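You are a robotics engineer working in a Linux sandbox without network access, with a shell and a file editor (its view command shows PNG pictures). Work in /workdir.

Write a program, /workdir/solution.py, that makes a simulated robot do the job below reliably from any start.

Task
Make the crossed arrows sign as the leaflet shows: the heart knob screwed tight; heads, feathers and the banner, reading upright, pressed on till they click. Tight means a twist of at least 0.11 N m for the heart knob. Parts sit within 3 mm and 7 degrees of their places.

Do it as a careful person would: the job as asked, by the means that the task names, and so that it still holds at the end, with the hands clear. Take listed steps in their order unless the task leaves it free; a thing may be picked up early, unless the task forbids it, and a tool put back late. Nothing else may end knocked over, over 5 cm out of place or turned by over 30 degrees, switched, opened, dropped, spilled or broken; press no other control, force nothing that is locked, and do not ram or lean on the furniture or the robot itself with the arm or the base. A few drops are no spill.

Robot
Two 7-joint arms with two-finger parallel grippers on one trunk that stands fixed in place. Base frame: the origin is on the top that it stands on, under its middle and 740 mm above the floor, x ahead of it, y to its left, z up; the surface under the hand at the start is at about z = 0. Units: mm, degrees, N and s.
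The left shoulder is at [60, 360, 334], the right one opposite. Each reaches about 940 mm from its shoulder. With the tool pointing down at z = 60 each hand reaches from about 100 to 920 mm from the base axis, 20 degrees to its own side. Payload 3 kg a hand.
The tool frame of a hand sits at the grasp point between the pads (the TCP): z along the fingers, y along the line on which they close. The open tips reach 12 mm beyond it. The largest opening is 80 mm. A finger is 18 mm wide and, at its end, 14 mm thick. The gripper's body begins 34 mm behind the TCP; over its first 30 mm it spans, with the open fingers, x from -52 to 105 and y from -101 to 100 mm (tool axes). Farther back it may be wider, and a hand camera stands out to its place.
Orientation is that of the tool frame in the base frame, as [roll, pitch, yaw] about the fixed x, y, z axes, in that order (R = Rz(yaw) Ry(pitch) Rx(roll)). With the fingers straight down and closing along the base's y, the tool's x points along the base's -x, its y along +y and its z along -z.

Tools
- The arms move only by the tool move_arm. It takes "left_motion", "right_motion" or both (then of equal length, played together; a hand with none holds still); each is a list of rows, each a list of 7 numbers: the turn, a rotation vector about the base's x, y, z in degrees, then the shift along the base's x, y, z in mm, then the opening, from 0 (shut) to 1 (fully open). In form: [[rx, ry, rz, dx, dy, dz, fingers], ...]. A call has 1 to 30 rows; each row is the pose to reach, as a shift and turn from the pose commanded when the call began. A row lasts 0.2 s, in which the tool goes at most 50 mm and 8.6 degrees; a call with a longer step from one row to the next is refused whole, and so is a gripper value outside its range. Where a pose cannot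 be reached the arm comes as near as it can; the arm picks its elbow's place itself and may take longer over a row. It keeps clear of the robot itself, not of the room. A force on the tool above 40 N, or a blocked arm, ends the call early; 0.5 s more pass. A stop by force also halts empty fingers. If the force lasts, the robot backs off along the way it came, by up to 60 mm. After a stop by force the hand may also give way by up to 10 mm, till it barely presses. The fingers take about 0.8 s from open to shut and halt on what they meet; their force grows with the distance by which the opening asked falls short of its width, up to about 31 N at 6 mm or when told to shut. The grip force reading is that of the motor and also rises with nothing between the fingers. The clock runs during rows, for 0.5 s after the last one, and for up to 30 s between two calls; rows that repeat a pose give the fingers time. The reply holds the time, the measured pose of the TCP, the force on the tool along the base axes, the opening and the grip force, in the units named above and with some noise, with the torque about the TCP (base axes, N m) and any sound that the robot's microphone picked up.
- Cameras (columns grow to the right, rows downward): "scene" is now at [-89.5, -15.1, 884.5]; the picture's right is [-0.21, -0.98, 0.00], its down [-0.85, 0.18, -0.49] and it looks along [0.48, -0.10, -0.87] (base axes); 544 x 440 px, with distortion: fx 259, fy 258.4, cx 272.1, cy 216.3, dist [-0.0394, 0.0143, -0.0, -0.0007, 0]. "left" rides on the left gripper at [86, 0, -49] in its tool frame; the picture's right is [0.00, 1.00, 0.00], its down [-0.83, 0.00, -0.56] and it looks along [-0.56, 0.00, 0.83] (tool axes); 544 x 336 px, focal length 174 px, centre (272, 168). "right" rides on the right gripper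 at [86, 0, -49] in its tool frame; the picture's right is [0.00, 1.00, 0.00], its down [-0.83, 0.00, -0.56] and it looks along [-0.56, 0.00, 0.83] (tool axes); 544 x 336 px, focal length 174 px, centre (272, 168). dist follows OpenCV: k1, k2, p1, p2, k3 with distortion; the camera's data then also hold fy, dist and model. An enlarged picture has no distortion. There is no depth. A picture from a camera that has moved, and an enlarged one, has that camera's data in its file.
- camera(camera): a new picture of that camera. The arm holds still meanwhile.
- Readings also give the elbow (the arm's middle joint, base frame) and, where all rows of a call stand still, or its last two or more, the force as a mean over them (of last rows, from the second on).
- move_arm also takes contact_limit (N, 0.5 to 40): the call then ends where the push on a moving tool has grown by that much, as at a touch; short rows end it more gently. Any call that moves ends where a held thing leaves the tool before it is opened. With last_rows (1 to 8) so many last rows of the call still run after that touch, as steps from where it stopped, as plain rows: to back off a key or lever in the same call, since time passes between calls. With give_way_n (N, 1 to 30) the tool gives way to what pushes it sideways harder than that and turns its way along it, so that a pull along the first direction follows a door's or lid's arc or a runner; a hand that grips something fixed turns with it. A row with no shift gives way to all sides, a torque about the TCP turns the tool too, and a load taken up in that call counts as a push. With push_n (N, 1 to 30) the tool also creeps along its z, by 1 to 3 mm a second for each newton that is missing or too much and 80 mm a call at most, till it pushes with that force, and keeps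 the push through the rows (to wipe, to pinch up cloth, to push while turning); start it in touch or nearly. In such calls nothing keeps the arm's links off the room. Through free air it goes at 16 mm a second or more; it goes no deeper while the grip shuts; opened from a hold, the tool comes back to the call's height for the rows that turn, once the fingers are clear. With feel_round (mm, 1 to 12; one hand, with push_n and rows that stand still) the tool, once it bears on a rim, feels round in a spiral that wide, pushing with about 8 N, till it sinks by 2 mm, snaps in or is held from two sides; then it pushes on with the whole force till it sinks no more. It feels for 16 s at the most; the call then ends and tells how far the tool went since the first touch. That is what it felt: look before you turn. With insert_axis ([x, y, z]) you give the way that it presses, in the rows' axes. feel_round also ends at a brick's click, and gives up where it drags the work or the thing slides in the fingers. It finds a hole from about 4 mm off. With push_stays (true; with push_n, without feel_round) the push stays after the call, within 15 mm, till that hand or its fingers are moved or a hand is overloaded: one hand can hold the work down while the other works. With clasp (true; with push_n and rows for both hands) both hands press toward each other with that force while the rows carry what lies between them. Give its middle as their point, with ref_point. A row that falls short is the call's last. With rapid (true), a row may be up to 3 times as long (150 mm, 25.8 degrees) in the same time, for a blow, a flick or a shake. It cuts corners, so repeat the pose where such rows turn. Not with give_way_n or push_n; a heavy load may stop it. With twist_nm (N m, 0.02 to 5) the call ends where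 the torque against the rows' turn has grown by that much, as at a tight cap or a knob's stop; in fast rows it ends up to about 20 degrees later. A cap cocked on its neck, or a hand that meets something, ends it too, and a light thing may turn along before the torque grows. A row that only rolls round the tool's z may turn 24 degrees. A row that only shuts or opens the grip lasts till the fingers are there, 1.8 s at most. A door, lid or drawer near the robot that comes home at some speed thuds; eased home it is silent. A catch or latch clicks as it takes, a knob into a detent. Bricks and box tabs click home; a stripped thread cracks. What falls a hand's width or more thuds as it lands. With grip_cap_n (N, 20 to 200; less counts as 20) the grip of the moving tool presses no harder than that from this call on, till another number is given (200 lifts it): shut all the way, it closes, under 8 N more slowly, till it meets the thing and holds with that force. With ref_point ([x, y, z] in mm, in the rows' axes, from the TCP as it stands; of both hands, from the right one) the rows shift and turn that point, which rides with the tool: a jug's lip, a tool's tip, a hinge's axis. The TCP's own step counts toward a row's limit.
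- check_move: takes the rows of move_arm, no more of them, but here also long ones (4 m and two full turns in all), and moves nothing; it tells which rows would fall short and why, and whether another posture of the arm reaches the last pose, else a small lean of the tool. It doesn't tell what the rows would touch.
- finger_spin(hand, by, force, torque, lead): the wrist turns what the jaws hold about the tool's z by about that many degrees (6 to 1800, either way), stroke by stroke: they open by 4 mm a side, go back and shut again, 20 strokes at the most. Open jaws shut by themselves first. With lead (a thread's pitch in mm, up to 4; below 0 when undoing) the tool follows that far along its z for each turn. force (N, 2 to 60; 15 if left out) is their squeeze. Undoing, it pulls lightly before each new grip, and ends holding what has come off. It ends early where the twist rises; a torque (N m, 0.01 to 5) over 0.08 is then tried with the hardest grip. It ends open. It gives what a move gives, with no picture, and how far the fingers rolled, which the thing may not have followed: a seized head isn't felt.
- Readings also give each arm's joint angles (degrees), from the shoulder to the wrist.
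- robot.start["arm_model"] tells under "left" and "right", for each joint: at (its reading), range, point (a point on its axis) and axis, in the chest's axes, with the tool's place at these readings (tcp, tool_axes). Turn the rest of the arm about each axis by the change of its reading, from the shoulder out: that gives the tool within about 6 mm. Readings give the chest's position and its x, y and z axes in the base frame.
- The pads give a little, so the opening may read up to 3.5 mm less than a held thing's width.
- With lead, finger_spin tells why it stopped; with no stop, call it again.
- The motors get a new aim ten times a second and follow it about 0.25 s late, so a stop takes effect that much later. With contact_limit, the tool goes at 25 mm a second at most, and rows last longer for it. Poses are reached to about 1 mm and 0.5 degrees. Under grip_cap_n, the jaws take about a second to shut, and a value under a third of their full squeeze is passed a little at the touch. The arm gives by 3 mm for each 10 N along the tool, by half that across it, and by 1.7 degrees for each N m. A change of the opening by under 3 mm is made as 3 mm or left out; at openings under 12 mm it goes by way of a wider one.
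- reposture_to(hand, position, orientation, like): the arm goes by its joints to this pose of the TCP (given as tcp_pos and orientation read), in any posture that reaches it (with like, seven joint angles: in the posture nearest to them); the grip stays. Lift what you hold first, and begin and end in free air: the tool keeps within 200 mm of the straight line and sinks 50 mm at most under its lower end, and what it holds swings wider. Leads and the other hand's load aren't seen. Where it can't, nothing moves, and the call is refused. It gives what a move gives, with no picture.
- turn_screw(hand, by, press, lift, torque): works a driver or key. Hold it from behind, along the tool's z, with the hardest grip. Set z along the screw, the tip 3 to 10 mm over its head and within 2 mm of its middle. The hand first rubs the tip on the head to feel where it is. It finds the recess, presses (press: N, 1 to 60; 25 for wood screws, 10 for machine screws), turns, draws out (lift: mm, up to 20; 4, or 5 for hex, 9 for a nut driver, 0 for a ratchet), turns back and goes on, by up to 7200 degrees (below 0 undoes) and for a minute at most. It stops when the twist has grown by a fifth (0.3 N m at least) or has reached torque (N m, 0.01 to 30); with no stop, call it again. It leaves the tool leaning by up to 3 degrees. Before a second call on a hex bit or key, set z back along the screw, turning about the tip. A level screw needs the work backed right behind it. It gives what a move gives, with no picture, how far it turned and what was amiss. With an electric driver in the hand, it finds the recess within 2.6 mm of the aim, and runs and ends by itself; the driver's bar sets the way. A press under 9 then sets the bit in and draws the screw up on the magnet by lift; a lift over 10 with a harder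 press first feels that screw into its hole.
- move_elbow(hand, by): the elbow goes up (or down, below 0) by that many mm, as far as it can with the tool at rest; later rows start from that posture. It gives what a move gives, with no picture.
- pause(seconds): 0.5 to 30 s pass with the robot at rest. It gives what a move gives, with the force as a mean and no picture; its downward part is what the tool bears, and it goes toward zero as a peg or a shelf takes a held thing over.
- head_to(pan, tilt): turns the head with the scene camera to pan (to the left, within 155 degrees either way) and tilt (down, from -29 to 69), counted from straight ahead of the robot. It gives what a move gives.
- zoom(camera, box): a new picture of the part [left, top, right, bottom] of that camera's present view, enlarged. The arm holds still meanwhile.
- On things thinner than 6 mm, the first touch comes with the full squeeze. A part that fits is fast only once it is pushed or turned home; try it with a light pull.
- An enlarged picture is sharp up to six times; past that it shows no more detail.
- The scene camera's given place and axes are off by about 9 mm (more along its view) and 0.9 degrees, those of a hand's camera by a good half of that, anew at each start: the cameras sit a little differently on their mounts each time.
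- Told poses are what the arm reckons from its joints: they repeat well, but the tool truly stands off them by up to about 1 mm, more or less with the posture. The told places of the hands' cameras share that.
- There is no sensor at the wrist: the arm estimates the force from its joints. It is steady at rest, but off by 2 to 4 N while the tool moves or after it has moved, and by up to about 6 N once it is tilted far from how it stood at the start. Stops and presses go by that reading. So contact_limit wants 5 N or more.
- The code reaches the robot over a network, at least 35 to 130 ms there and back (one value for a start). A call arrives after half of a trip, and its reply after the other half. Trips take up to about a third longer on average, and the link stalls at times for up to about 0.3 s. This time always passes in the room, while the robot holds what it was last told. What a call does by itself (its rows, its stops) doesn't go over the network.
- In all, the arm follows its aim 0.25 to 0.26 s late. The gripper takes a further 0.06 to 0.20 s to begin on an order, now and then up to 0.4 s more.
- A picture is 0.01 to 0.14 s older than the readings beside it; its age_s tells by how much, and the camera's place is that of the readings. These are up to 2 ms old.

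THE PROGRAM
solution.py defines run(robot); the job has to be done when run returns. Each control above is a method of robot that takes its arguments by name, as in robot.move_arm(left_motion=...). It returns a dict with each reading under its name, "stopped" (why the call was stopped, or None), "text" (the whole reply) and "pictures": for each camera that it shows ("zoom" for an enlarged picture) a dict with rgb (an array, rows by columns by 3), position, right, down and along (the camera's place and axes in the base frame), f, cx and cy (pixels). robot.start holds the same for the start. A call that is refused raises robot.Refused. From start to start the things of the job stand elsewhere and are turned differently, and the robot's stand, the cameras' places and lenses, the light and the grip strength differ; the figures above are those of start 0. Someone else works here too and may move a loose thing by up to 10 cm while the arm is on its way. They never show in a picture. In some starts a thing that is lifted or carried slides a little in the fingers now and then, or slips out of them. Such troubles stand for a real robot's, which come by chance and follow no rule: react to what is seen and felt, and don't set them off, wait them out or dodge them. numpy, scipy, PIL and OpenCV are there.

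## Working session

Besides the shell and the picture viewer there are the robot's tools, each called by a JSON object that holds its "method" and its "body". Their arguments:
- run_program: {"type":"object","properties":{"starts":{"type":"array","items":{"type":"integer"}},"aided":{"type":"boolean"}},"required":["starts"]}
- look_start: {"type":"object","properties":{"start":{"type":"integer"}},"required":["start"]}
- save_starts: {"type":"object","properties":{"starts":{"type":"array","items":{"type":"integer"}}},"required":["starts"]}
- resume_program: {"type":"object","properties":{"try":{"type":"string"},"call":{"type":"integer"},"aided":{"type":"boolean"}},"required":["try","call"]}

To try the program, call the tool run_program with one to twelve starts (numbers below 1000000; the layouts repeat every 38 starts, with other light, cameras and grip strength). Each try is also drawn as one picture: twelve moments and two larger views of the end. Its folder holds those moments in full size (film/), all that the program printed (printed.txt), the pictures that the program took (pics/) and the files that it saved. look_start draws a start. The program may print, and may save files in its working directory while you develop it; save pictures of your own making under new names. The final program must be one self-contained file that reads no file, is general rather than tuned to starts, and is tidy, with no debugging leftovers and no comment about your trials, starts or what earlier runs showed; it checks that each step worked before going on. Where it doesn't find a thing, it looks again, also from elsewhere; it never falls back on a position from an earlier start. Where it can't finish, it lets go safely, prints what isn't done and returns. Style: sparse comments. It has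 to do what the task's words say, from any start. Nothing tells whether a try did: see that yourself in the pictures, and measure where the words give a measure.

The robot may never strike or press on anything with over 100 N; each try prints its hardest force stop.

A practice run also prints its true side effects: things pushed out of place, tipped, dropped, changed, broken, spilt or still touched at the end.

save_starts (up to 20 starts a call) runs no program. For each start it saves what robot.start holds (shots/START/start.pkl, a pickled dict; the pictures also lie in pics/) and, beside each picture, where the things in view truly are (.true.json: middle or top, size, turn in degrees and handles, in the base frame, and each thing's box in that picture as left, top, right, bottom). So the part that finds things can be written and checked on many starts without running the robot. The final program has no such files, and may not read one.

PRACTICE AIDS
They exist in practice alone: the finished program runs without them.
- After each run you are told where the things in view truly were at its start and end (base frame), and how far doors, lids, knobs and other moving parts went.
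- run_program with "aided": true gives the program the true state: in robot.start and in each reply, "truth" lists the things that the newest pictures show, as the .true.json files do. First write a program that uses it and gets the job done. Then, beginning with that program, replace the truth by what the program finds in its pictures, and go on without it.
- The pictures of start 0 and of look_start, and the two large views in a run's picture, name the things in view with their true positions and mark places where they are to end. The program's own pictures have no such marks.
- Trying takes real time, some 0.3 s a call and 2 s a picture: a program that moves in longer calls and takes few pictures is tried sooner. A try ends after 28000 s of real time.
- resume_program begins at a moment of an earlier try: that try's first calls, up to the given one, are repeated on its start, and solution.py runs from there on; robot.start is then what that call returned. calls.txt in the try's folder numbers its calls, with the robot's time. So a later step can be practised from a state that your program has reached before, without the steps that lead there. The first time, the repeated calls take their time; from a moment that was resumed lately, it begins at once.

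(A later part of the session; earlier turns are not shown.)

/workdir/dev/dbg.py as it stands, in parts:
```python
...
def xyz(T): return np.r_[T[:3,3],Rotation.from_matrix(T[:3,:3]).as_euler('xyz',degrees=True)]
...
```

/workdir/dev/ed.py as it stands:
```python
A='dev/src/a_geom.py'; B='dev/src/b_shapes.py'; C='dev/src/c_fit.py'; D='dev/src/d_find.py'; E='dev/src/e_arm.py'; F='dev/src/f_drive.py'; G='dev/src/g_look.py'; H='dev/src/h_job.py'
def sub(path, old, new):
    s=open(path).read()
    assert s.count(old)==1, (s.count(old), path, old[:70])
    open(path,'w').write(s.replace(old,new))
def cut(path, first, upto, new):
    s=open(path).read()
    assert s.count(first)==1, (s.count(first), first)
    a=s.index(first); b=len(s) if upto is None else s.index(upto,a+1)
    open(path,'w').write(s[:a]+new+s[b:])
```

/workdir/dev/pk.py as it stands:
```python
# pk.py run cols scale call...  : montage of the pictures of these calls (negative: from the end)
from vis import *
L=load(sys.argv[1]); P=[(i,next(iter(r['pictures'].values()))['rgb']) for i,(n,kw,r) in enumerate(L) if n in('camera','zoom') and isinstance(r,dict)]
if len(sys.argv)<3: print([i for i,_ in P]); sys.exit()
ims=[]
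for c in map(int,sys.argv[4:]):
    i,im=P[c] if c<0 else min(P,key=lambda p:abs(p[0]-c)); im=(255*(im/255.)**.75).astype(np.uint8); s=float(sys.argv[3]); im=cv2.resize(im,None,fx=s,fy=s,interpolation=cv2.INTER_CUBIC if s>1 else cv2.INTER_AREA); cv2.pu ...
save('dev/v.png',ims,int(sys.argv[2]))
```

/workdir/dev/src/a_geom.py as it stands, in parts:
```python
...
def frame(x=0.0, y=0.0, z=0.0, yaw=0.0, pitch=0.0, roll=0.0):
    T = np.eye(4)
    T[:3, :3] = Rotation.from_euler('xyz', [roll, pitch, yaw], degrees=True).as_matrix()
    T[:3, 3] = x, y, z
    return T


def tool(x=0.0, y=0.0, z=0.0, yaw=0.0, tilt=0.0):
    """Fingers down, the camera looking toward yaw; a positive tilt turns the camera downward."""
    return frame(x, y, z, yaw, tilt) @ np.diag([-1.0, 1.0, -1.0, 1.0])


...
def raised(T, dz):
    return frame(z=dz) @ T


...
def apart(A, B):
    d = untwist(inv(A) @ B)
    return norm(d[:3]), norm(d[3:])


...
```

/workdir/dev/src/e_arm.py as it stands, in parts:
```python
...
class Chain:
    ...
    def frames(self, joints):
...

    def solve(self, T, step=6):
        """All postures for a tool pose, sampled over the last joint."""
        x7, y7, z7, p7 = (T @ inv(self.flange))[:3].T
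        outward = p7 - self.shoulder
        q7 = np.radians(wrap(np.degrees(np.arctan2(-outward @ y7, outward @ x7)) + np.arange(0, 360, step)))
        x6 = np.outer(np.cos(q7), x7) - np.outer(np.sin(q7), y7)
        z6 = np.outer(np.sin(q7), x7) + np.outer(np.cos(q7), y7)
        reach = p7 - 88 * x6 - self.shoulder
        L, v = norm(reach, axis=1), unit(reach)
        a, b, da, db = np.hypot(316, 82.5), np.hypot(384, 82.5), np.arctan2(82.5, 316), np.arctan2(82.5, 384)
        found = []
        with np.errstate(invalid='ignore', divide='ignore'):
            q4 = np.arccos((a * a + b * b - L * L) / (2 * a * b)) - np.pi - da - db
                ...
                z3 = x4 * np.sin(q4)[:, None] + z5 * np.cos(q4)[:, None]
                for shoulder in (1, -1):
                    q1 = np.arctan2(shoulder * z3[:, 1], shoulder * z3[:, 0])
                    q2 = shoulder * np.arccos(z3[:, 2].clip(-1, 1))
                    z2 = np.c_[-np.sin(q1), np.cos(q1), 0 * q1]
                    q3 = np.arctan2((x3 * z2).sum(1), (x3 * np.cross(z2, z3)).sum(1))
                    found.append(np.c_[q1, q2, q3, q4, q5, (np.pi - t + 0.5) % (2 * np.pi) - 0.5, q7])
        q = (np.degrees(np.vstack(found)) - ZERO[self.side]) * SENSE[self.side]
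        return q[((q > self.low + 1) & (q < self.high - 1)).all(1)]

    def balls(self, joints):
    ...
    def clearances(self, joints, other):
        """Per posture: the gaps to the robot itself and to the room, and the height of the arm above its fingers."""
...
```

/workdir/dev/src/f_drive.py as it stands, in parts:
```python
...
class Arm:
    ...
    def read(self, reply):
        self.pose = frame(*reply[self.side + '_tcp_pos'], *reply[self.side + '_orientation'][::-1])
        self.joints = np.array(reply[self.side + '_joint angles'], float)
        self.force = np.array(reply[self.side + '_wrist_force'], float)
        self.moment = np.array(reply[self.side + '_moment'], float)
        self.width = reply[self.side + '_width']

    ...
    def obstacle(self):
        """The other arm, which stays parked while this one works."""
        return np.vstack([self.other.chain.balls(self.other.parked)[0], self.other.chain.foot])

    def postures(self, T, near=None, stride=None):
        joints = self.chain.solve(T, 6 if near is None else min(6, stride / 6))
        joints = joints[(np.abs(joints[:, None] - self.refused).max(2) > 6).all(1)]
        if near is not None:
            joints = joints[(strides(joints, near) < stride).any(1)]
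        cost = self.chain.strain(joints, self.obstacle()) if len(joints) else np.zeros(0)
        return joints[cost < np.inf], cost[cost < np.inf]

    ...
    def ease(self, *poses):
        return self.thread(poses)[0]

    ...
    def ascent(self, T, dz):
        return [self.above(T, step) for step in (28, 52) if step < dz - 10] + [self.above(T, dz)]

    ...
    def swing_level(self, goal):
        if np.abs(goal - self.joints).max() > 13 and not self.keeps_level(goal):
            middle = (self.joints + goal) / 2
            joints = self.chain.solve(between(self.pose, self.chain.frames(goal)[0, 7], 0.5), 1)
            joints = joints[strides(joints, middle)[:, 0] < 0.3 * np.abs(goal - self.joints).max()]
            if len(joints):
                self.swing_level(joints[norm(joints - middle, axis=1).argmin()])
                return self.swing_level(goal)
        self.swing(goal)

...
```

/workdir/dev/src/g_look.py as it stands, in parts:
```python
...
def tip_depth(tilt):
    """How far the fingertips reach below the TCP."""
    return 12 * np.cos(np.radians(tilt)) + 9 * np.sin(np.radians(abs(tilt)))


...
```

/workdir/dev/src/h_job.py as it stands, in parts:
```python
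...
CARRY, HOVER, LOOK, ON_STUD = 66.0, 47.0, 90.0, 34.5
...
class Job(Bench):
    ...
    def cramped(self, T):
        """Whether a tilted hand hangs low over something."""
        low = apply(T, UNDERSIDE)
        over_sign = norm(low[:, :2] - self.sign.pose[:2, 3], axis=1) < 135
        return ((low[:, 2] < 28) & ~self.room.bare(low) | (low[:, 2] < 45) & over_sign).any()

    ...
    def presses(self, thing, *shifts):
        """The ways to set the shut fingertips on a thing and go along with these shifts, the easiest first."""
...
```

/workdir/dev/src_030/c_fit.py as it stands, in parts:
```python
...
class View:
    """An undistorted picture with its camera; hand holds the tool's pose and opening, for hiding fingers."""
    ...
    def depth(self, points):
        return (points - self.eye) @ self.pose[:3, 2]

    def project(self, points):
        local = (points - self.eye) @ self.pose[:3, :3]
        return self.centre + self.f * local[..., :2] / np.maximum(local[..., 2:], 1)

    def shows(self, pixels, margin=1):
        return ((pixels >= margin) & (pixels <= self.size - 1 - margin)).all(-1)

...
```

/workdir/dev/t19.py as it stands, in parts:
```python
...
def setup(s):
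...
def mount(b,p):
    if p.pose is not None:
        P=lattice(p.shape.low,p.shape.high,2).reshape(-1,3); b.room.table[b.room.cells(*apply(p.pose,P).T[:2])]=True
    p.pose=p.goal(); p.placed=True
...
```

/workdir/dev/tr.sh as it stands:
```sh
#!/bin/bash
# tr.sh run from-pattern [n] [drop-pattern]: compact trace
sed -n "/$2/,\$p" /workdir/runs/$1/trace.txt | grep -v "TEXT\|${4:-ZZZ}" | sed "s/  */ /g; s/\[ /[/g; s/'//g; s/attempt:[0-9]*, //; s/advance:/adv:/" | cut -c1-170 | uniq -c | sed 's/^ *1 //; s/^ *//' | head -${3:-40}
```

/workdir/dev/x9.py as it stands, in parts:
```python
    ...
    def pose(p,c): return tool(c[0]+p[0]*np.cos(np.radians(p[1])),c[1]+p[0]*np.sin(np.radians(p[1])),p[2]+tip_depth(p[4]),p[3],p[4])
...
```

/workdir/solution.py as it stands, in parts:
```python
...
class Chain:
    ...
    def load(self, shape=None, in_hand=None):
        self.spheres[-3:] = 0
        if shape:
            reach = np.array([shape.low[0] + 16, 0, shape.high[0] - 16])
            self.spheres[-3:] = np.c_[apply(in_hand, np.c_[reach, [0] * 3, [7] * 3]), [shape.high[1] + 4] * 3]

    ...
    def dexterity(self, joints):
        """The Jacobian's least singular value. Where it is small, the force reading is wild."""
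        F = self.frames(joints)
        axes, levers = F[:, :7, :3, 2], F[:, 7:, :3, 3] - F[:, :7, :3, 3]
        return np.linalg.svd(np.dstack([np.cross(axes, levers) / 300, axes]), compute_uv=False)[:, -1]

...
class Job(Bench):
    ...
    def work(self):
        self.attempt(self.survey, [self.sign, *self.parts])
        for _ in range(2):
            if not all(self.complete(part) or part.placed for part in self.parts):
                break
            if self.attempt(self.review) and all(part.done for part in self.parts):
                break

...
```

```bash
cd /workdir; for r in 45 79; do echo "--- $r"; dev/tr.sh 031_start$r "== heart" 34 "fit\|held\|off\|knob \["; done; for r in 66 52; do echo "--- $r";  grep "turn\|tight" runs/031_start$r/trace.txt | tail -4 | sed 's/  */ /g'; done;  for r in 45 66 52; do echo "--- $r"; grep -A1 "Setback\|STOP\|REFUSED" runs/031_start$r/trace.txt | grep -v "^--" | sed 's/  */ /g' | cut -c1-200 | head -12; done
```

```text
--- 45
== heart knob call 186
grip heart knob right 0 42.3 [-0.3 0.1 0.1 -0.1 0. 0.2] [0.5 0.1 0.4] [-34. 33. -11. 125. 15. 23. 62.]
short 0.35 [-0.8 2.3 3.5] [0.2 -0.1 0.1 0.3 0.1 -0.2] 167.8
turn 4 [-3. -5. -11. -1. 0.] [-0.6 -0.1 37.2 -147.8] along 0.1 [1.8 2.4 11.1] [77. 34. -77. 166. 83. 33. 115.]
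turn 6 [6. -4. -4. -11. -3. 0. 12.] [-0.4 -0.8 33. -57.9] along 0.0 [-4.4 4.6 15. ] [74. 31. -74. 166. 82. 30. 114.]
turn 6 [0. 17. -1. -2. 10. -9. -6.] [0.2 -1.3 33.4 32.5] along 0.1 [-6.3 2.2 13.5] [77. 31. -74. 167. 82. 30. 116.]
turn 6 [0. 8. 7. 5. 5. -1. 6.] [0.4 -0.4 33.2 122.5] along 0.1 [-0.7 1.4 13.6] [76. 31. -74. 167. 83. 30. 116.]
turn 6 [-2. -6. 10. -12. -2. 6. -5.] [0. -0.3 33. -147.4] along -0.0 [0.6 3.3 13.6] [73. 30. -74. 166. 82. 29. 114.]
turn 6 [10. -5. 5. -6. 13. -9. -4.] [-0.3 0.4 33.8 -57.2] along -0.0 [3.3 2.2 12.7] [74. 32. -74. 166. 83. 31. 114.]
turn 6 [-14. -1. 9. -6. -6. 6. -14.] [-0.1 -1.4 33.3 33. ] along 0.1 [-5.6 -1.9 12.2] [78. 35. -75. 166. 84. 34. 115.]
turn 6 [6. 0. -5. 1. -3. 3. 14.] [0. -0.7 33.5 123.1] along 0.0 [-1. 2.3 13.2] [76. 31. -75. 167. 83. 30. 115.]
turn 6 [-1. 4. 11. 39.] [2.7 0.6 32.6 -9.3] along 1.6 [-0.8 -2.1 6.8] [74. 30. -73. 166. 81. 28. -20.]
at 354 [adv:1786, attach:1587, screw:1668, turn:1706, check_grip:1476]
saw sign [332.9 -452. 0. 0. 0. -132.3] 0.73 0.88
turn 6 [7. 43.] [0.5 -0.6 34.2 -13.3] along 32.8 [1.3 -2. 7.7] [77. 30. -74. 165. 81. 29. -120.]
turn 1 [28. 31.] [1.4 -0.7 32.4 -18.1] along 0.0 [-4.5 3.1 17.4] [73. 26. -71. 166. 78. 25. -115.]
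tight -13.338351904069231 0.33999999999999997 [-0.6 -0.3 31.7 -0.3 -0.2 -10.6]
== white head call 412
saw white head [187.9 -674.1 0. 0. 0. 4.4] 0.97 1.0
Setback: the white head no longer lies as it did.
at 422 [adv:1783, take:1455]
saw white head [272.1 -689.6 0. 0. 0. -12.4] 0.96 0.99
saw white head [271.4 -690.1 0. 0. 0. -12.3] 0.97 1.0
grip white head right 0 43.4 [0.2 0.2 0. -0.2 -0.2 0.2] [-0.1 -0.4 0.2] [-13. 27. -32. 150. 67. 16. -97.]
short 1.51 [0.4 0.6 5.5] [-0.1 0.7 -1. 0. -0. 0.2] 165.7
SOUND 460 heard snap
push [-1.2 4.2 27.2] [-0.4 0.1 0.9 0.1 -0. 0.2]
== brown head call 475
saw brown head [227.9 -223.6 0. 0. 0. 171. ] 0.92 1.0
grip brown head right 0 43.4 [-0. -0.1 0.2 -0.1 -0.1 -0.2] [1.3 -0.7 0.5] [42. 21. 7. 156. 139. -4. 98.]
short 0.66 [-0.9 -1.1 1.8] [-0.2 0. -0.2 0.2 0.1 0.1] 135.1
SOUND 507 heard snap
push [-4. 2.1 29.1] [-0.8 0.2 3.2 0.3 -0.2 0.2]
== white feather call 518
--- 79
== heart knob call 120
grip heart knob right 10 42.5 [0. -0.1 -0.3 -0.2 0. -0.1] [-0.7 0.4 -2. ] [-52. 30. -1. 131. 2. 19. 30.]
short -0.12 [-1.8 0.3 -0.4] [0.7 -0.6 0.6 0.1 -0.2 0.1] 162.2
turn 5 [7. 5. -6. -2. 5. 1.] [0.8 -0.7 37. 167.9] along 0.8 [-3.1 1.6 11. ] [2. 8. -22. 163. 18. 10. 105.]
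turn 6 [7. -2. -5. -3. -4. 2. 0.] [-0. -0.4 33.6 -101.7] along 0.1 [0.1 1.3 10.5] [7. 11. -26. 161. 28. 10. 97.]
turn 6 [-6. 1. -12. 2. -1. 4. 4.] [0.6 -1.1 33.8 -11.8] along -0.0 [-4.5 1.3 11.3] [12. 11. -29. 161. 30. 11. 95.]
turn 6 [6. -2. -2. 1. 5. 2. -4.] [0.4 -0.2 33.5 78.6] along 0.1 [-2.8 4.1 12.7] [12. 10. -30. 162. 29. 10. 96.]
turn 6 [5. 13. 5. -5. 8. 4. 3.] [0.4 -0.5 33.8 168.8] along 0.1 [0.3 -1.3 13.4] [24. 12. -38. 161. 40. 12. 88.]
turn 6 [5. 2. 6. -3. 5. -1. 10.] [-0. -0.1 33.6 -100.9] along 0.1 [-3.3 1. 12.1] [36. 17. -49. 158. 52. 17. 79.]
turn 1 [7. 7.] [-0.4 -0.1 33.8 -145.9] along 0.1 [0.1 -1.2 10.2] [45. 22. -57. 157. 62. 21. 117.]
turn 6 [-3. -10. 10. -1. -3. 5. 1.] [-0.4 -0.8 33.1 -55.8] along 0.1 [-3.3 2. 9. ] [53. 29. -64. 156. 69. 28. 113.]
turn 6 [-2. 7. 8. 4. -9. 4. 7.] [0.2 -1.2 33.3 34.1] along -0.0 [-3.8 2.5 12.4] [57. 30. -65. 156. 71. 29. 113.]
turn 6 [4. 39.] [-0.1 -0.3 33.3 -5.7] along 4.2 [-3.1 -0.5 9.4] [32. 16. -46. 158. 48. 15. -99.]
turn 5 [47. 55. 64. 63. 53. 48.] [0.8 1.3 32.2 160.6] along 31.3 [-1.2 -0.7 8.6] [55. 29. -64. 156. 70. 28. 113.]
turn 1 [16. 51.] [-2.8 0.3 32.2 160.2] along 1.9 [-0.7 -2.5 12.5] [22. 12. -37. 161. 41. 11. -136.]
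tight 160.23779284108952 0.55 [-0.2 -1.9 31.2 0. -0.4 170.8]
== white head call 321
saw white head [141.5 -456.9 0. 0. 0. 41.9] 0.98 0.99
Setback: the white head or its seat is out of reach.
at 334 [adv:1771]
Setback: the white head or its seat is out of reach.
at 334 [adv:1771]
Setback: the white head or its seat is out of reach.
at 334 [adv:1771]
Setback: the white head or its seat is out of reach.
at 334 [adv:1771]
Setback: the white head or its seat is out of reach.
at 334 [adv:1771]
Setback: the white head or its seat is out of reach.
at 334 [adv:1771]
Setback: the white head or its seat is out of reach.
at 334 [adv:1771]
Setback: the white head or its seat is out of reach.
at 334 [adv:1771]
--- 66
Setback: the knob is not tight yet.
 turn 5 [ 6. 35.] [ -0.4 -0.6 33.6 -29.7] along 39.8 [-0.8 -0.9 7.5] [ 80. 28. -70. 164. 77. 26. -79.]
 turn 1 [28. 82.] [ -0.8 -1. 32.2 -33.9] along 0.0 [-3.3 3.1 21.7] [ 77. 25. -68. 164. 76. 24. -74.]
 tight -29.65186861018695 0.94 [ -0.7 1.2 31.1 0.1 0. -26.2]
--- 52
 turn 6 [ -9. -13. -7. -11. -7. -11. -12.] [-1.3 -0.8 33.8 32.6] along -0.0 [-2.4 3.4 7.7] [ -7. 36. 49. 132. -53. 34. -200.]
 turn 6 [-8. 28.] [ 0.8 -0.7 33.3 1.5] along 13.4 [-2.2 -0.5 3.4] [ 13. 26. 30. 135. -32. 25. 10.]
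 turn 1 [ 8. 25.] [ 1.8 -0.9 32.5 -2.8] along 0.3 [-2.8 0.3 11.8] [ 14. 26. 29. 135. -31. 25. 6.]
 tight 1.5108826128201263 0.47 [-0.4 0.2 31.4 -0. -0.1 3.9]
--- 45
Setback: the right arm cannot move that way.
 at 45 ['advance:1783', 'take:1458', 'lower:829', 'glide:793', 'inch:797', 'follow:813']
Setback: the right arm cannot move that way.
 at 120 ['advance:1786', 'attach:1579', 'line_up:1556', 'go:817', 'glide:793', 'inch:797', 'follow:813']
Setback: the heart knob is not held as it should be.
 at 354 ['advance:1786', 'attach:1587', 'screw:1668', 'turn:1706', 'check_grip:1476']
Setback: the white head no longer lies as it did.
 at 422 ['advance:1783', 'take:1455']
--- 66
 STOP 88 move_arm stopped in row 5 (right hand): the held thing left the tool; the commanded pose is now the measured one
Setback: the right hand did not arrive (stopped in row 5 (right hand): the held thing left the tool; the commanded pose is now the measured one).
 at 88 ['advance:1783', 'take:1465', 'go:821']
 STOP 335 reposture_to stopped (right hand): the held thing left the tool; the commanded pose is now the measured one
 fit heart knob [ 1.5 4.9 -0.7 -0.1 -0.1 -3.8] 0.51
Setback: the knob is not tight yet.
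 at 346 ['advance:1786', 'attach:1587', 'screw:1686']
 STOP 451 reposture_to stopped (right hand): the held thing left the tool; the commanded pose is now the measured one
Setback: the right arm was stopped (stopped (right hand): the held thing left the tool; the commanded pose is now the measured one).
 at 451 ['advance:1786', 'attach:1579', 'line_up:1531', 'carry:924', 'swing_level:952', 'swing:890']
 REFUSED 534 reposture_to [ 327. -371. 170.] [ 42. 69. 58. 56. -54. 78. 88.] it found no way there; nothing moved
 REFUSED 535 reposture_to [ 327. -371. 170.] [ 51. 60. 36. 57. -32. 71. 82.] it found no way there; nothing moved
--- 52
 STOP 406 reposture_to stopped (right hand): the force on the tool passed its limit at 69 N (the readings are from after the stop); the commanded pose is now the measured on
Setback: the right arm was stopped (stopped (right hand): the force on the tool passed its limit at 69 N (the readings are from after the stop); the commanded pose is now the measured one).
 at 406 ['advance:1778', 'travel:904', 'swing:890']
```

```bash
cd /workdir; dev/tr.sh 031_start45 "== banner" 12; echo; dev/tr.sh 031_start66 "== white feather" 40 "on sign"; cat dev/cl.py; python3 dev/cl.py 031_start45 38 46;  python3 dev/cl.py 031_start45 114 121; python3 dev/cl.py 031_start52 400 408
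```

```text
== banner call 635
saw banner [80.5 -923.9 0. 0. 0. -179.9] 0.77 0.42
saw banner [87.3 -759.2 0. 0. 0. -152.7] 0.74 1.0
saw banner [81. -924.2 0. 0. 0. -179.9] 0.75 0.56
saw banner [87.4 -759.1 0. 0. 0. -152.7] 0.74 1.0
saw banner [87.3 -759.2 0. 0. 0. -152.6] 0.75 1.0
saw banner [87.4 -759.1 0. 0. 0. -152.6] 0.77 1.0
saw banner [81. -924.1 0. 0. 0. -180. ] 0.75 0.5
saw banner [87.4 -759.1 0. 0. 0. -152.6] 0.75 1.0
saw banner [80.5 -924.1 0. 0. 0. -179.9] 0.75 0.58
saw banner [87.4 -759.2 0. 0. 0. -152.7] 0.75 1.0
saw banner [87.5 -759.2 0. 0. 0. -152.6] 0.76 1.0

== white feather call 498
saw sign [361.9 -408.5 -3.3 -0.9 0.1 -90.6] 0.72 0.51
saw sign [360.3 -411.1 0. 0. 0. -90.8] 0.63 0.88
saw sign [360.9 -410.1 -3.2 -0.7 0.1 -90.9] 0.73 0.87
saw sign [363.3 -411.4 -3.5 0.2 0. -90.3] 0.72 0.62
saw sign [362.6 -410.4 -3.8 -0.3 0. -90.5] 0.73 0.54
saw sign [360.2 -411. 0. 0. 0. -90.7] 0.62 0.89
saw sign [361.8 -411.2 -4.4 -0.4 0.5 -90.8] 0.7 0.85
REFUSED 534 reposture_to [327. -371. 170.] [42. 69. 58. 56. -54. 78. 88.] it found no way there; nothing moved
REFUSED 535 reposture_to [327. -371. 170.] [51. 60. 36. 57. -32. 71. 82.] it found no way there; nothing moved
Setback: the left arm found no way.
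at 535 [adv:1774, calibrate:1223, travel:909]
saw sign [360.4 -411.2 0. 0. 0. -90.7] 0.65 0.89
saw white feather [412.2 -187.5 0. 0. 0. -12.5] 0.98 0.97
saw white feather [412.2 -187.4 0. 0. 0. -12.5] 0.97 0.96
saw white feather [412.2 -187.4 0. 0. 0. -12.5] 0.97 0.99
saw white feather [412.2 -187.4 0. 0. 0. -12.5] 0.97 0.98
saw white feather [412.2 -187.4 0. 0. 0. -12.5] 0.98 0.97
saw white feather [412.2 -187.4 0. 0. 0. -12.5] 0.97 0.96
saw white feather [412.2 -187.4 0. 0. 0. -12.5] 0.97 0.97
saw white feather [412.2 -187.4 0. 0. 0. -12.5] 0.97 0.96
2  saw white feather [412.2 -187.4 0. 0. 0. -12.5] 0.97 0.95
saw white feather [412.2 -187.4 0. 0. 0. -12.5] 0.97 0.96
saw white feather [412.2 -187.4 0. 0. 0. -12.5] 0.97 0.94
saw white feather [412.2 -187.4 0. 0. 0. -12.5] 0.97 0.98
saw white feather [412.2 -187.4 0. 0. 0. -12.5] 0.97 0.97
saw white feather [412.2 -187.4 0. 0. 0. -12.5] 0.98 0.97
saw white feather [412.2 -187.4 0. 0. 0. -12.5] 0.97 0.96
saw white feather [412.2 -187.4 0. 0. 0. -12.5] 0.97 0.94
saw white feather [412.2 -187.4 0. 0. 0. -12.5] 0.98 0.97
saw white feather [412.2 -187.4 0. 0. 0. -12.5] 0.97 0.96
saw white feather [412.2 -187.4 0. 0. 0. -12.5] 0.97 0.98
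saw white feather [412.2 -187.4 0. 0. 0. -12.5] 0.97 0.97
saw white feather [412.2 -187.4 0. 0. 0. -12.5] 0.98 0.97
saw white feather [412.2 -187.4 0. 0. 0. -12.5] 0.97 0.96
3  saw white feather [412.2 -187.4 0. 0. 0. -12.5] 0.97 0.98
2  saw white feather [412.2 -187.4 0. 0. 0. -12.5] 0.97 0.97
saw white feather [412.2 -187.4 0. 0. 0. -12.5] 0.97 0.98
saw white feather [412.2 -187.4 0. 0. 0. -12.5] 0.98 0.95
saw white feather [412.2 -187.4 0. 0. 0. -12.5] 0.97 0.98
import sys, pickle, numpy as np
np.set_printoptions(precision=1, suppress=True, linewidth=220)
L=pickle.load(open(f'/workdir/runs/{sys.argv[1]}/log.pkl','rb'))
a,b=int(sys.argv[2]),int(sys.argv[3]); side=sys.argv[4] if len(sys.argv)>4 else None
for i in range(a,min(b+1,len(L))):
    n,kw,r=L[i]
    if isinstance(r,str): print(i,n,'REFUSED',r[:80]); continue
    if n in('camera','zoom','check_move'): print(i,n,kw.get('camera',''),r['text'][:200].replace('\n',' | ') if n=='check_move' else ''); continue
    s=side or kw.get('hand') or ('left' if 'left_motion' in kw else 'right')
    m=kw.get(s+'_motion'); o={k:v for k,v in kw.items() if k in('push_n','contact_limit','twist_nm')}
    f=lambda v:' '.join('%.1f'%x for x in v); g=lambda v:' '.join('%.0f'%x for x in v)
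    print(i,n[:4],s[0],'t%.0f'%r['time_s'],len(m) if m else '',o or '','|',f(r[s+'_tcp_pos']),'|',g(r[s+'_orientation']),'| q',g(r[s+'_joint angles']),'| F',g(r[s+'_wrist_force']),'w%.1f'%r[s+'_width'],(r['stopped'] or '')[:50],r.get('heard',''))
38 move r t63 2  | 330.7 -302.1 104.0 | 180 0 -180 | q 136 30 -102 172 66 33 -31 | F 1 0 1 w25.5  
39 repo r t64   | 332.9 -300.8 96.3 | 180 0 -180 | q 130 34 -95 171 72 36 -35 | F 1 -1 2 w25.5  
40 repo r t65   | 335.6 -299.1 80.4 | 180 0 -180 | q 122 30 -87 169 76 31 -38 | F -0 -1 2 w25.5  
41 repo r t66   | 339.1 -297.2 65.1 | 180 0 -180 | q 112 28 -77 167 79 28 -41 | F 0 -1 2 w25.5  
42 repo r t67   | 339.4 -297.2 49.7 | 180 0 -180 | q 101 26 -66 166 83 24 -45 | F 1 -1 0 w25.5  
43 repo r t69   | 339.0 -297.0 41.8 | -180 0 -180 | q 81 18 -48 165 78 13 -43 | F -1 -0 -0 w25.5  
44 zoom right 
45 repo r t70   | 338.8 -297.0 38.0 | -180 0 -180 | q 76 17 -43 165 79 12 -44 | F 0 -0 0 w25.5  
46 repo r t71   | 339.1 -297.1 45.9 | -180 0 -180 | q 91 20 -57 166 79 17 -43 | F 0 -1 -2 w25.5  
114 repo r t140   | 362.9 -501.6 79.9 | -180 0 -144 | q 69 28 -78 161 68 30 -108 | F -0 -1 -0 w15.0  
115 repo r t141   | 357.1 -489.7 79.9 | -180 0 -142 | q 76 39 -80 162 78 39 -113 | F -0 -1 -1 w15.0  
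116 repo r t143   | 351.0 -477.8 80.2 | 180 0 -140 | q 83 54 -82 163 86 54 -116 | F 1 -1 -1 w15.0  
117 repo r t144   | 338.6 -456.1 80.0 | 180 -0 -135 | q 90 56 -83 166 87 55 -117 | F 0 -1 -1 w15.0  
118 camera right 
119 camera right 
120 zoom right 
121 repo r t146   | 346.7 -467.0 79.9 | 180 -0 -135 | q 83 39 -82 165 78 39 -116 | F -1 0 -1 w15.0  
400 repo r t540   | 452.9 -0.5 169.7 | 180 -0 60 | q 16 12 26 131 -9 38 -191 | F 0 0 1 w79.9  
401 camera right 
402 zoom right 
403 zoom right 
404 camera right 
405 repo r t545   | 626.5 -121.6 347.8 | -160 -1 -56 | q 10 2 12 120 5 38 -106 | F -1 -2 -1 w79.9  
406 repo r t547   | 615.0 -217.7 226.7 | -171 9 -112 | q 9 7 5 130 2 31 -55 | F 0 -0 1 w79.9 stopped (right hand): the force on the tool passed 
407 repo r t550   | 554.2 -311.4 103.9 | -180 0 -170 | q 6 15 -0 138 -0 27 -4 | F -1 0 -0 w79.9  
408 camera right 
```

```bash
cd /workdir; python3 - <<'EOF'
exec(open('dev/ed.py').read())
sub(E,'''    def solve(self, T, step=6):
        """All postures for a tool pose, sampled over the last joint."""''','''    def solve(self, T, step=9.0):
        """All postures for a tool pose, about step degrees apart."""''')
sub(E,'np.arange(0, 360, step)))','np.arange(0, 360, step / 12)))')
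sub(E,'''        return q[((q > self.low + 1) & (q < self.high - 1)).all(1)]
''','''        q = q[((q > self.low + 1) & (q < self.high - 1)).all(1)]
        along = np.cumsum(np.abs(np.diff(q, axis=0, prepend=q[:1])).max(1).clip(0, step))
        return q[np.unique(along // step, return_index=True)[1]]
''')
sub(F,'self.chain.solve(T, 6 if near is None else min(6, stride / 6))','self.chain.solve(T, min(9, stride / 5))')
sub(F,'def postures(self, T, near=None, stride=None):','def postures(self, T, near=None, stride=45):')
sub(F,'self.chain.frames(goal)[0, 7], 0.5), 1)','self.chain.frames(goal)[0, 7], 0.5), 1.5)')
EOF
cat > dev/t43.py <<'EOF'
from t19 import *
b,T=setup(3)
for p in b.parts[:3]: mount(b,p)
p=b.parts[3]; a=b.arms[0]; print(xyz(p.pose))
for h in [(-18,-13,10),(-23,-17,10)]:
  for tilt in (-35,-30,-20,0,30,40,45):
    best=[]
    for yaw in range(0,360,15):
        edge = 9 * np.sign(tilt) * np.cos(np.radians(tilt)) - 12 * np.sin(np.radians(tilt))
        P=p.pose@frame(*h, yaw) @ tool(-edge, 0, tip_depth(tilt), 0, tilt)
        q=a.chain.solve(P)
        if len(q):
            own,room,hh=a.chain.clearances(q,a.obstacle()); k=own.argmax()
            best.append((round(own[k]),yaw,round(hh[k]),int(b.cramped(P)),[round(a.ease(X),1) for X in [P,raised(P,16),*a.ascent(P,LOOK)]],q[k].round()))
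    best.sort(key=lambda x:-x[0]); print(h,tilt,round(norm(P[:2,3]-a.base)),best[:1])
t=time.time(); print('presses',[(round(c,1),k[0].side,k[1:]) for c,k,_ in b.presses(p)][:8],time.time()-t)
EOF
cd dev; python3 t43.py; cat replay.py
```

```text
[ 142. -459.    0.    0.    0.   42.]
(-18, -13, 10) -35 144 [(34, 75, 8, 0, [np.float64(5.3), np.float64(5.8), np.float64(4.7), np.float64(1.8), np.float64(1.0)], array([  15.,   22.,  -56.,  172.,   46.,   42., -208.]))]
(-18, -13, 10) -30 144 [(27, 75, 18, 0, [np.float64(4.5), np.float64(5.9), inf, np.float64(2.7), np.float64(1.6)], array([ -37.,   38.,  -28.,  149., -148.,  -32.,  -34.]))]
(-18, -13, 10) -20 144 [(15, 45, 37, 0, [np.float64(2.3), np.float64(2.8), np.float64(2.5), np.float64(4.2), np.float64(3.4)], array([-122.,   43.,   62.,  166.,  110.,  -29.,  103.]))]
(-18, -13, 10) 0 143 [(4, 45, 45, 0, [np.float64(8.0), np.float64(11.7), np.float64(13.9), np.float64(8.1), np.float64(3.4)], array([-101.,   15.,   18.,  172., -142.,    8.,  -27.]))]
(-18, -13, 10) 30 143 [(1, 210, 34, 0, [np.float64(10.3), np.float64(8.1), np.float64(4.9), np.float64(2.8), np.float64(2.0)], array([ 110.,  -35.,  161.,  155., -135.,  -29., -208.]))]
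(-18, -13, 10) 40 144 [(11, 210, 23, 0, [np.float64(3.4), np.float64(3.0), np.float64(2.2), np.float64(1.5), np.float64(1.1)], array([-143.,  -93.,  115.,  168.,   97.,  124.,  -29.]))]
(-18, -13, 10) 45 144 [(18, 225, 18, 0, [np.float64(1.8), np.float64(1.4), np.float64(1.1), np.float64(0.8), np.float64(0.4)], array([-145.,  -91.,  114.,  161.,   86.,  120.,  -41.]))]
(-23, -17, 10) -35 148 [(39, 75, 8, 0, [np.float64(4.5), np.float64(5.1), np.float64(4.5), np.float64(1.7), np.float64(1.0)], array([  13.,   22.,  -55.,  171.,   44.,   42., -208.]))]
(-23, -17, 10) -30 148 [(32, 75, 18, 0, [np.float64(4.9), np.float64(7.0), inf, np.float64(2.6), np.float64(1.6)], array([ -39.,   38.,  -26.,  148., -151.,  -32.,  -31.]))]
(-23, -17, 10) -20 149 [(20, 45, 37, 0, [np.float64(1.8), np.float64(2.3), np.float64(2.5), np.float64(4.4), np.float64(3.3)], array([  58.,  -43., -118.,  164.,  112.,  -29.,  100.]))]
(-23, -17, 10) 0 148 [(8, 45, 45, 0, [np.float64(5.1), np.float64(7.9), np.float64(12.4), np.float64(7.6), np.float64(3.4)], array([-106.,   15.,   21.,  172., -139.,    8.,  -33.]))]
(-23, -17, 10) 30 148 [(5, 210, 34, 0, [np.float64(6.5), np.float64(5.6), np.float64(4.4), np.float64(2.7), np.float64(1.9)], array([ 112.,  -35.,  159.,  154., -134.,  -30., -208.]))]
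(-23, -17, 10) 40 148 [(17, 210, 23, 0, [np.float64(2.4), np.float64(2.3), np.float64(2.0), np.float64(1.4), np.float64(1.1)], array([-145.,  -92.,  114.,  167.,   95.,  123.,  -30.]))]
(-23, -17, 10) 45 148 [(23, 225, 18, 0, [np.float64(1.4), np.float64(1.1), np.float64(1.0), np.float64(0.7), np.float64(0.4)], array([ 32.,  89., -66., 160.,  84., 117., -41.]))]
presses [] 0.764965295791626
# replay.py run solution.py : runs a build against a run's log (same calls only)
import sys,os,pickle,cv2,numpy as np,runpy
run=sys.argv[1]; L=pickle.load(open(f'/workdir/runs/{run}/log.pkl','rb'))
for n,kw,r in L:
    if isinstance(r,dict):
        for p in (r.get('pictures') or {}).values(): p['rgb']=cv2.imdecode(p['rgb'],1)
class Robot:
    class Refused(Exception): pass
    start=L[0][2]; i=0
    def __getattr__(s,name):
        def f(**kw):
            s.i+=1; n,k,r=L[s.i]
            assert n==name,('diverged',s.i,n,name)
            if isinstance(r,str): raise s.Refused(r)
            return r
        return f
g=runpy.run_path(os.path.abspath(sys.argv[2])); os.makedirs('/workdir/runs/replay',exist_ok=True); os.chdir('/workdir/runs/replay'); g['run'](Robot())
```

```bash
cd /workdir; cat > dev/rp.py <<'EOF'
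# rp.py: job=upto(run, call): replays a run's own build up to a call
import sys,os,pickle,cv2,numpy as np,runpy,io,contextlib
class Halt(BaseException): pass
def upto(run,call):
    L=pickle.load(open(f'/workdir/runs/{run}/log.pkl','rb'))
    for n,kw,r in L:
        if isinstance(r,dict):
            for p in (r.get('pictures') or {}).values(): p['rgb']=cv2.imdecode(p['rgb'],1)
    class Robot:
        class Refused(Exception): pass
        start=L[0][2]; i=0
        def __getattr__(s,name):
            def f(**kw):
                s.i+=1; n,k,r=L[s.i]
                if s.i==call: raise Halt()
                assert n==name,('diverged',s.i,n,name)
                if isinstance(r,str): raise s.Refused(r)
                return r
            return f
    g={}; exec(compile(open(f'/workdir/runs/{run}/solution.py').read(),'solution.py','exec'),g)
    job=g['Job'](g['Spy'](Robot()))
    try:
        with contextlib.redirect_stdout(io.StringIO()): job.work()
    except Halt as h: tb=h.__traceback__
    frames={}
    while tb: frames[tb.tb_frame.f_code.co_name]=tb.tb_frame.f_locals; tb=tb.tb_next
    return job,g,L,frames
EOF
cat > dev/t44.py <<'EOF'
from rp import *
job,g,L,fr=upto('031_start52',406); a=job.arms[0]; r=job.room
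print(r.wall,[(int(y),int(f)) for y,f in zip(r.GRID[0,:,1],r.foot)][150:320:8])
goal=np.array(L[406][1]['like']); J=np.linspace(a.joints,goal,11); print(a.joints,goal)
own,room,h=a.chain.clearances(J,a.obstacle()); F=a.chain.frames(J)[:,7]
for k in range(11): print(g['xyz'](F[k]),round(own[k]),round(room[k]),round(h[k]),round(a.chain.dexterity(J[k:k+1])[0],3))
print(L[406][2]['text'][:900])
EOF
cd dev; time python3 t44.py; grep -A12 '"leaflet"' ../shots/14/pics/000_scene.true.json | tr -d ' \n' | cut -c1-300
```

```text
760.0 [(-400, 762), (-368, 762), (-336, 762), (-304, 738), (-272, 574), (-240, 566), (-208, 550), (-176, 550), (-144, 550), (-112, 550), (-80, 550), (-48, 550), (-16, 550), (16, 550), (48, 550), (80, 550), (112, 550), (144, 554), (176, 554), (208, 666), (240, 682), (272, 766)]
[  10.3    1.8   12.   120.5    5.4   37.7 -106. ] [  5.7  15.3  -0.  138.    0.   26.7  -4.6]
[ 626.6 -122.   348.1 -159.5   -0.6  -55.6] 59 60 344 0.385
[ 627.7 -141.5  321.  -161.7    2.7  -66.6] 52 50 320 0.382
[ 626.7 -161.1  294.2 -164.4    5.3  -77.9] 46 44 297 0.378
[ 623.9 -180.7  267.9 -167.4    7.   -89.3] 42 43 276 0.374
[ 619.2 -200.2  242.2 -170.4    7.9 -100.9] 40 39 255 0.369
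[ 612.7 -219.5  217.1 -173.3    7.9 -112.6] 40 38 234 0.365
[ 604.4 -238.6  192.8 -175.9    7.2 -124.2] 43 45 213 0.361
[ 594.4 -257.4  169.2 -177.9    5.9 -135.7] 47 50 193 0.357
[ 582.8 -275.8  146.5 -179.3    4.1 -147.1] 53 56 170 0.353
[ 569.5 -293.7  124.8  180.     2.1 -158.5] 60 62 148 0.349
[ 554.7 -311.1  104.  -180.    -0.  -169.8] 67 65 127 0.347
time_s: 546.8
left_tcp_pos: [380.0, 449.7, 400.1]
left_orientation: [-179.9, 0.2, 179.8]
left_wrist_force: [0.4, 0.2, -0.5]
left_moment: [0.1, -0.06, -0.09]
left_width: 64.1
left_finger_force: 0.0
left_joint angles: [-4.7, -42.2, -8.9, 146.3, -6.0, 75.5, -10.0]
left_elbow: [-91.7, 359.9, 623.1]
right_tcp_pos: [615.0, -217.7, 226.7]
right_orientation: [-171.4, 8.6, -112.1]
right_wrist_force: [0.0, -0.2, 1.0]
right_moment: [0.1, 0.14, 0.08]
right_width: 79.9
right_finger_force: 0.0
right_joint angles: [9.0, 7.4, 5.2, 129.8, 2.2, 30.8, -55.0]
right_elbow: [180.0, -334.1, 636.9]
chest position: [0.0, 0.0, 334.0]
chest axes: [[1.0, 0.0, 0.0], [0.0, 1.0, 0.0], [0.0, 0.0, 1.0]]
head pan, tilt: [-14.9, 62.0]
stops so far: 1, the hardest at 69 N
stopped (right hand): the force on the tool passed its limit at 69 N (the readings are from after the stop); the commanded pose is now the measured one
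{"time_s":0.0,"things":[{"name":"roundsign","centre":[391.0,-8.0,21.0],"size":[240.0,240.0,41.0],"yaw":-93.0,"tilt":0,"foot_top_z":[0.0,41.0],"box":[227,178,280,226]},{"name":"whitearrowshaft","centre":[534.0,311.0,12.0],"size":[200.0,16.0,23.0],"yaw":-161.0,"tilt":0,"foot_top_z":[0.0,23.0],"box":[1
real	0m48.498s
user	1m4.064s
sys	0m0.360s
```

```bash
cd /workdir; ls runs/031_start52/film | head -20; python3 dev/pk.py 031_start52 2 1 4 408; sed -n 404,410p runs/031_start52/calls.txt | cut -c1-250
```

```text
00_0s.png
01_46s.png
02_71s.png
03_105s.png
04_150s.png
05_193s.png
06_269s.png
07_331s.png
08_457s.png
09_632s.png
10_705s.png
11_807s.png
404 541.7 s camera
405 544.7 s reposture_to
406 546.8 s reposture_to
407 549.6 s reposture_to
408 549.7 s camera
409 550.0 s zoom
410 551.2 s reposture_to
```

View /workdir/dev/v.png

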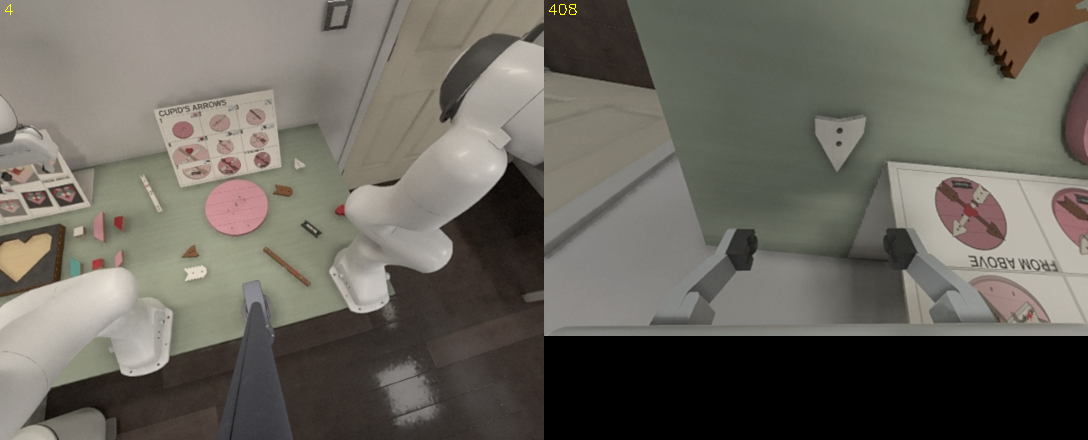

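```bash
cd /workdir; cat > dev/t45.py <<'EOF'
from vis import *
L=load('031_start52')
def view(i): return View(next(iter(L[i][2]['pictures'].values())))
def hit(v,u,z=None,y=None):
    d=v.pose[:3,:3]@np.r_[(np.array(u)-v.centre)/v.f,1]
    t=(z-v.eye[2])/d[2] if z is not None else (y-v.eye[1])/d[1]
    return v.eye+t*d
v=view(4)
for n,u,z in (('top r',(274,91),265),('top l',(155,106),265),('foot r',(282,170),0),('foot l',(181,186),0),('table corner',(319,124),0)): print(n,hit(v,u,z))
v=view(408)
for n,u,z in (('foot',(888-544,162),0),('back',(850-544,258),0),('table end',(760-544,252),0),('table corner',(705-544,243),0)): print(n,hit(v,u,z))
f=hit(v,(888-544,162),0); print('edge',hit(v,(910-544,322),y=f[1]))
P=[i for i,(n,kw,r) in enumerate(L) if n=='camera']
# pictures that show the leaflet's top right corner
c=np.array([[640,-225,265.]]); out=[]
for i in P:
    v=view(i)
    if v.shows(v.project(c),30)[0] and v.depth(c)[0]>50: out.append((i,v.eye.round()))
print(out)
EOF
cd dev; python3 t45.py
```

```text
top r [ 714.16 -241.53  265.  ]
top l [743.96 176.82 265.  ]
foot r [ 561.39 -237.49    0.  ]
foot l [588.99 183.67   0.  ]
table corner [ 777.13 -480.82    0.  ]
foot [ 552.32 -235.77    0.  ]
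back [ 740.16 -221.44    0.  ]
table end [ 748.98 -367.65    0.  ]
table corner [ 739.04 -450.02    0.  ]
edge [ 610.81 -235.77  114.08]
[(4, array([-92., -18., 883.]))]
```

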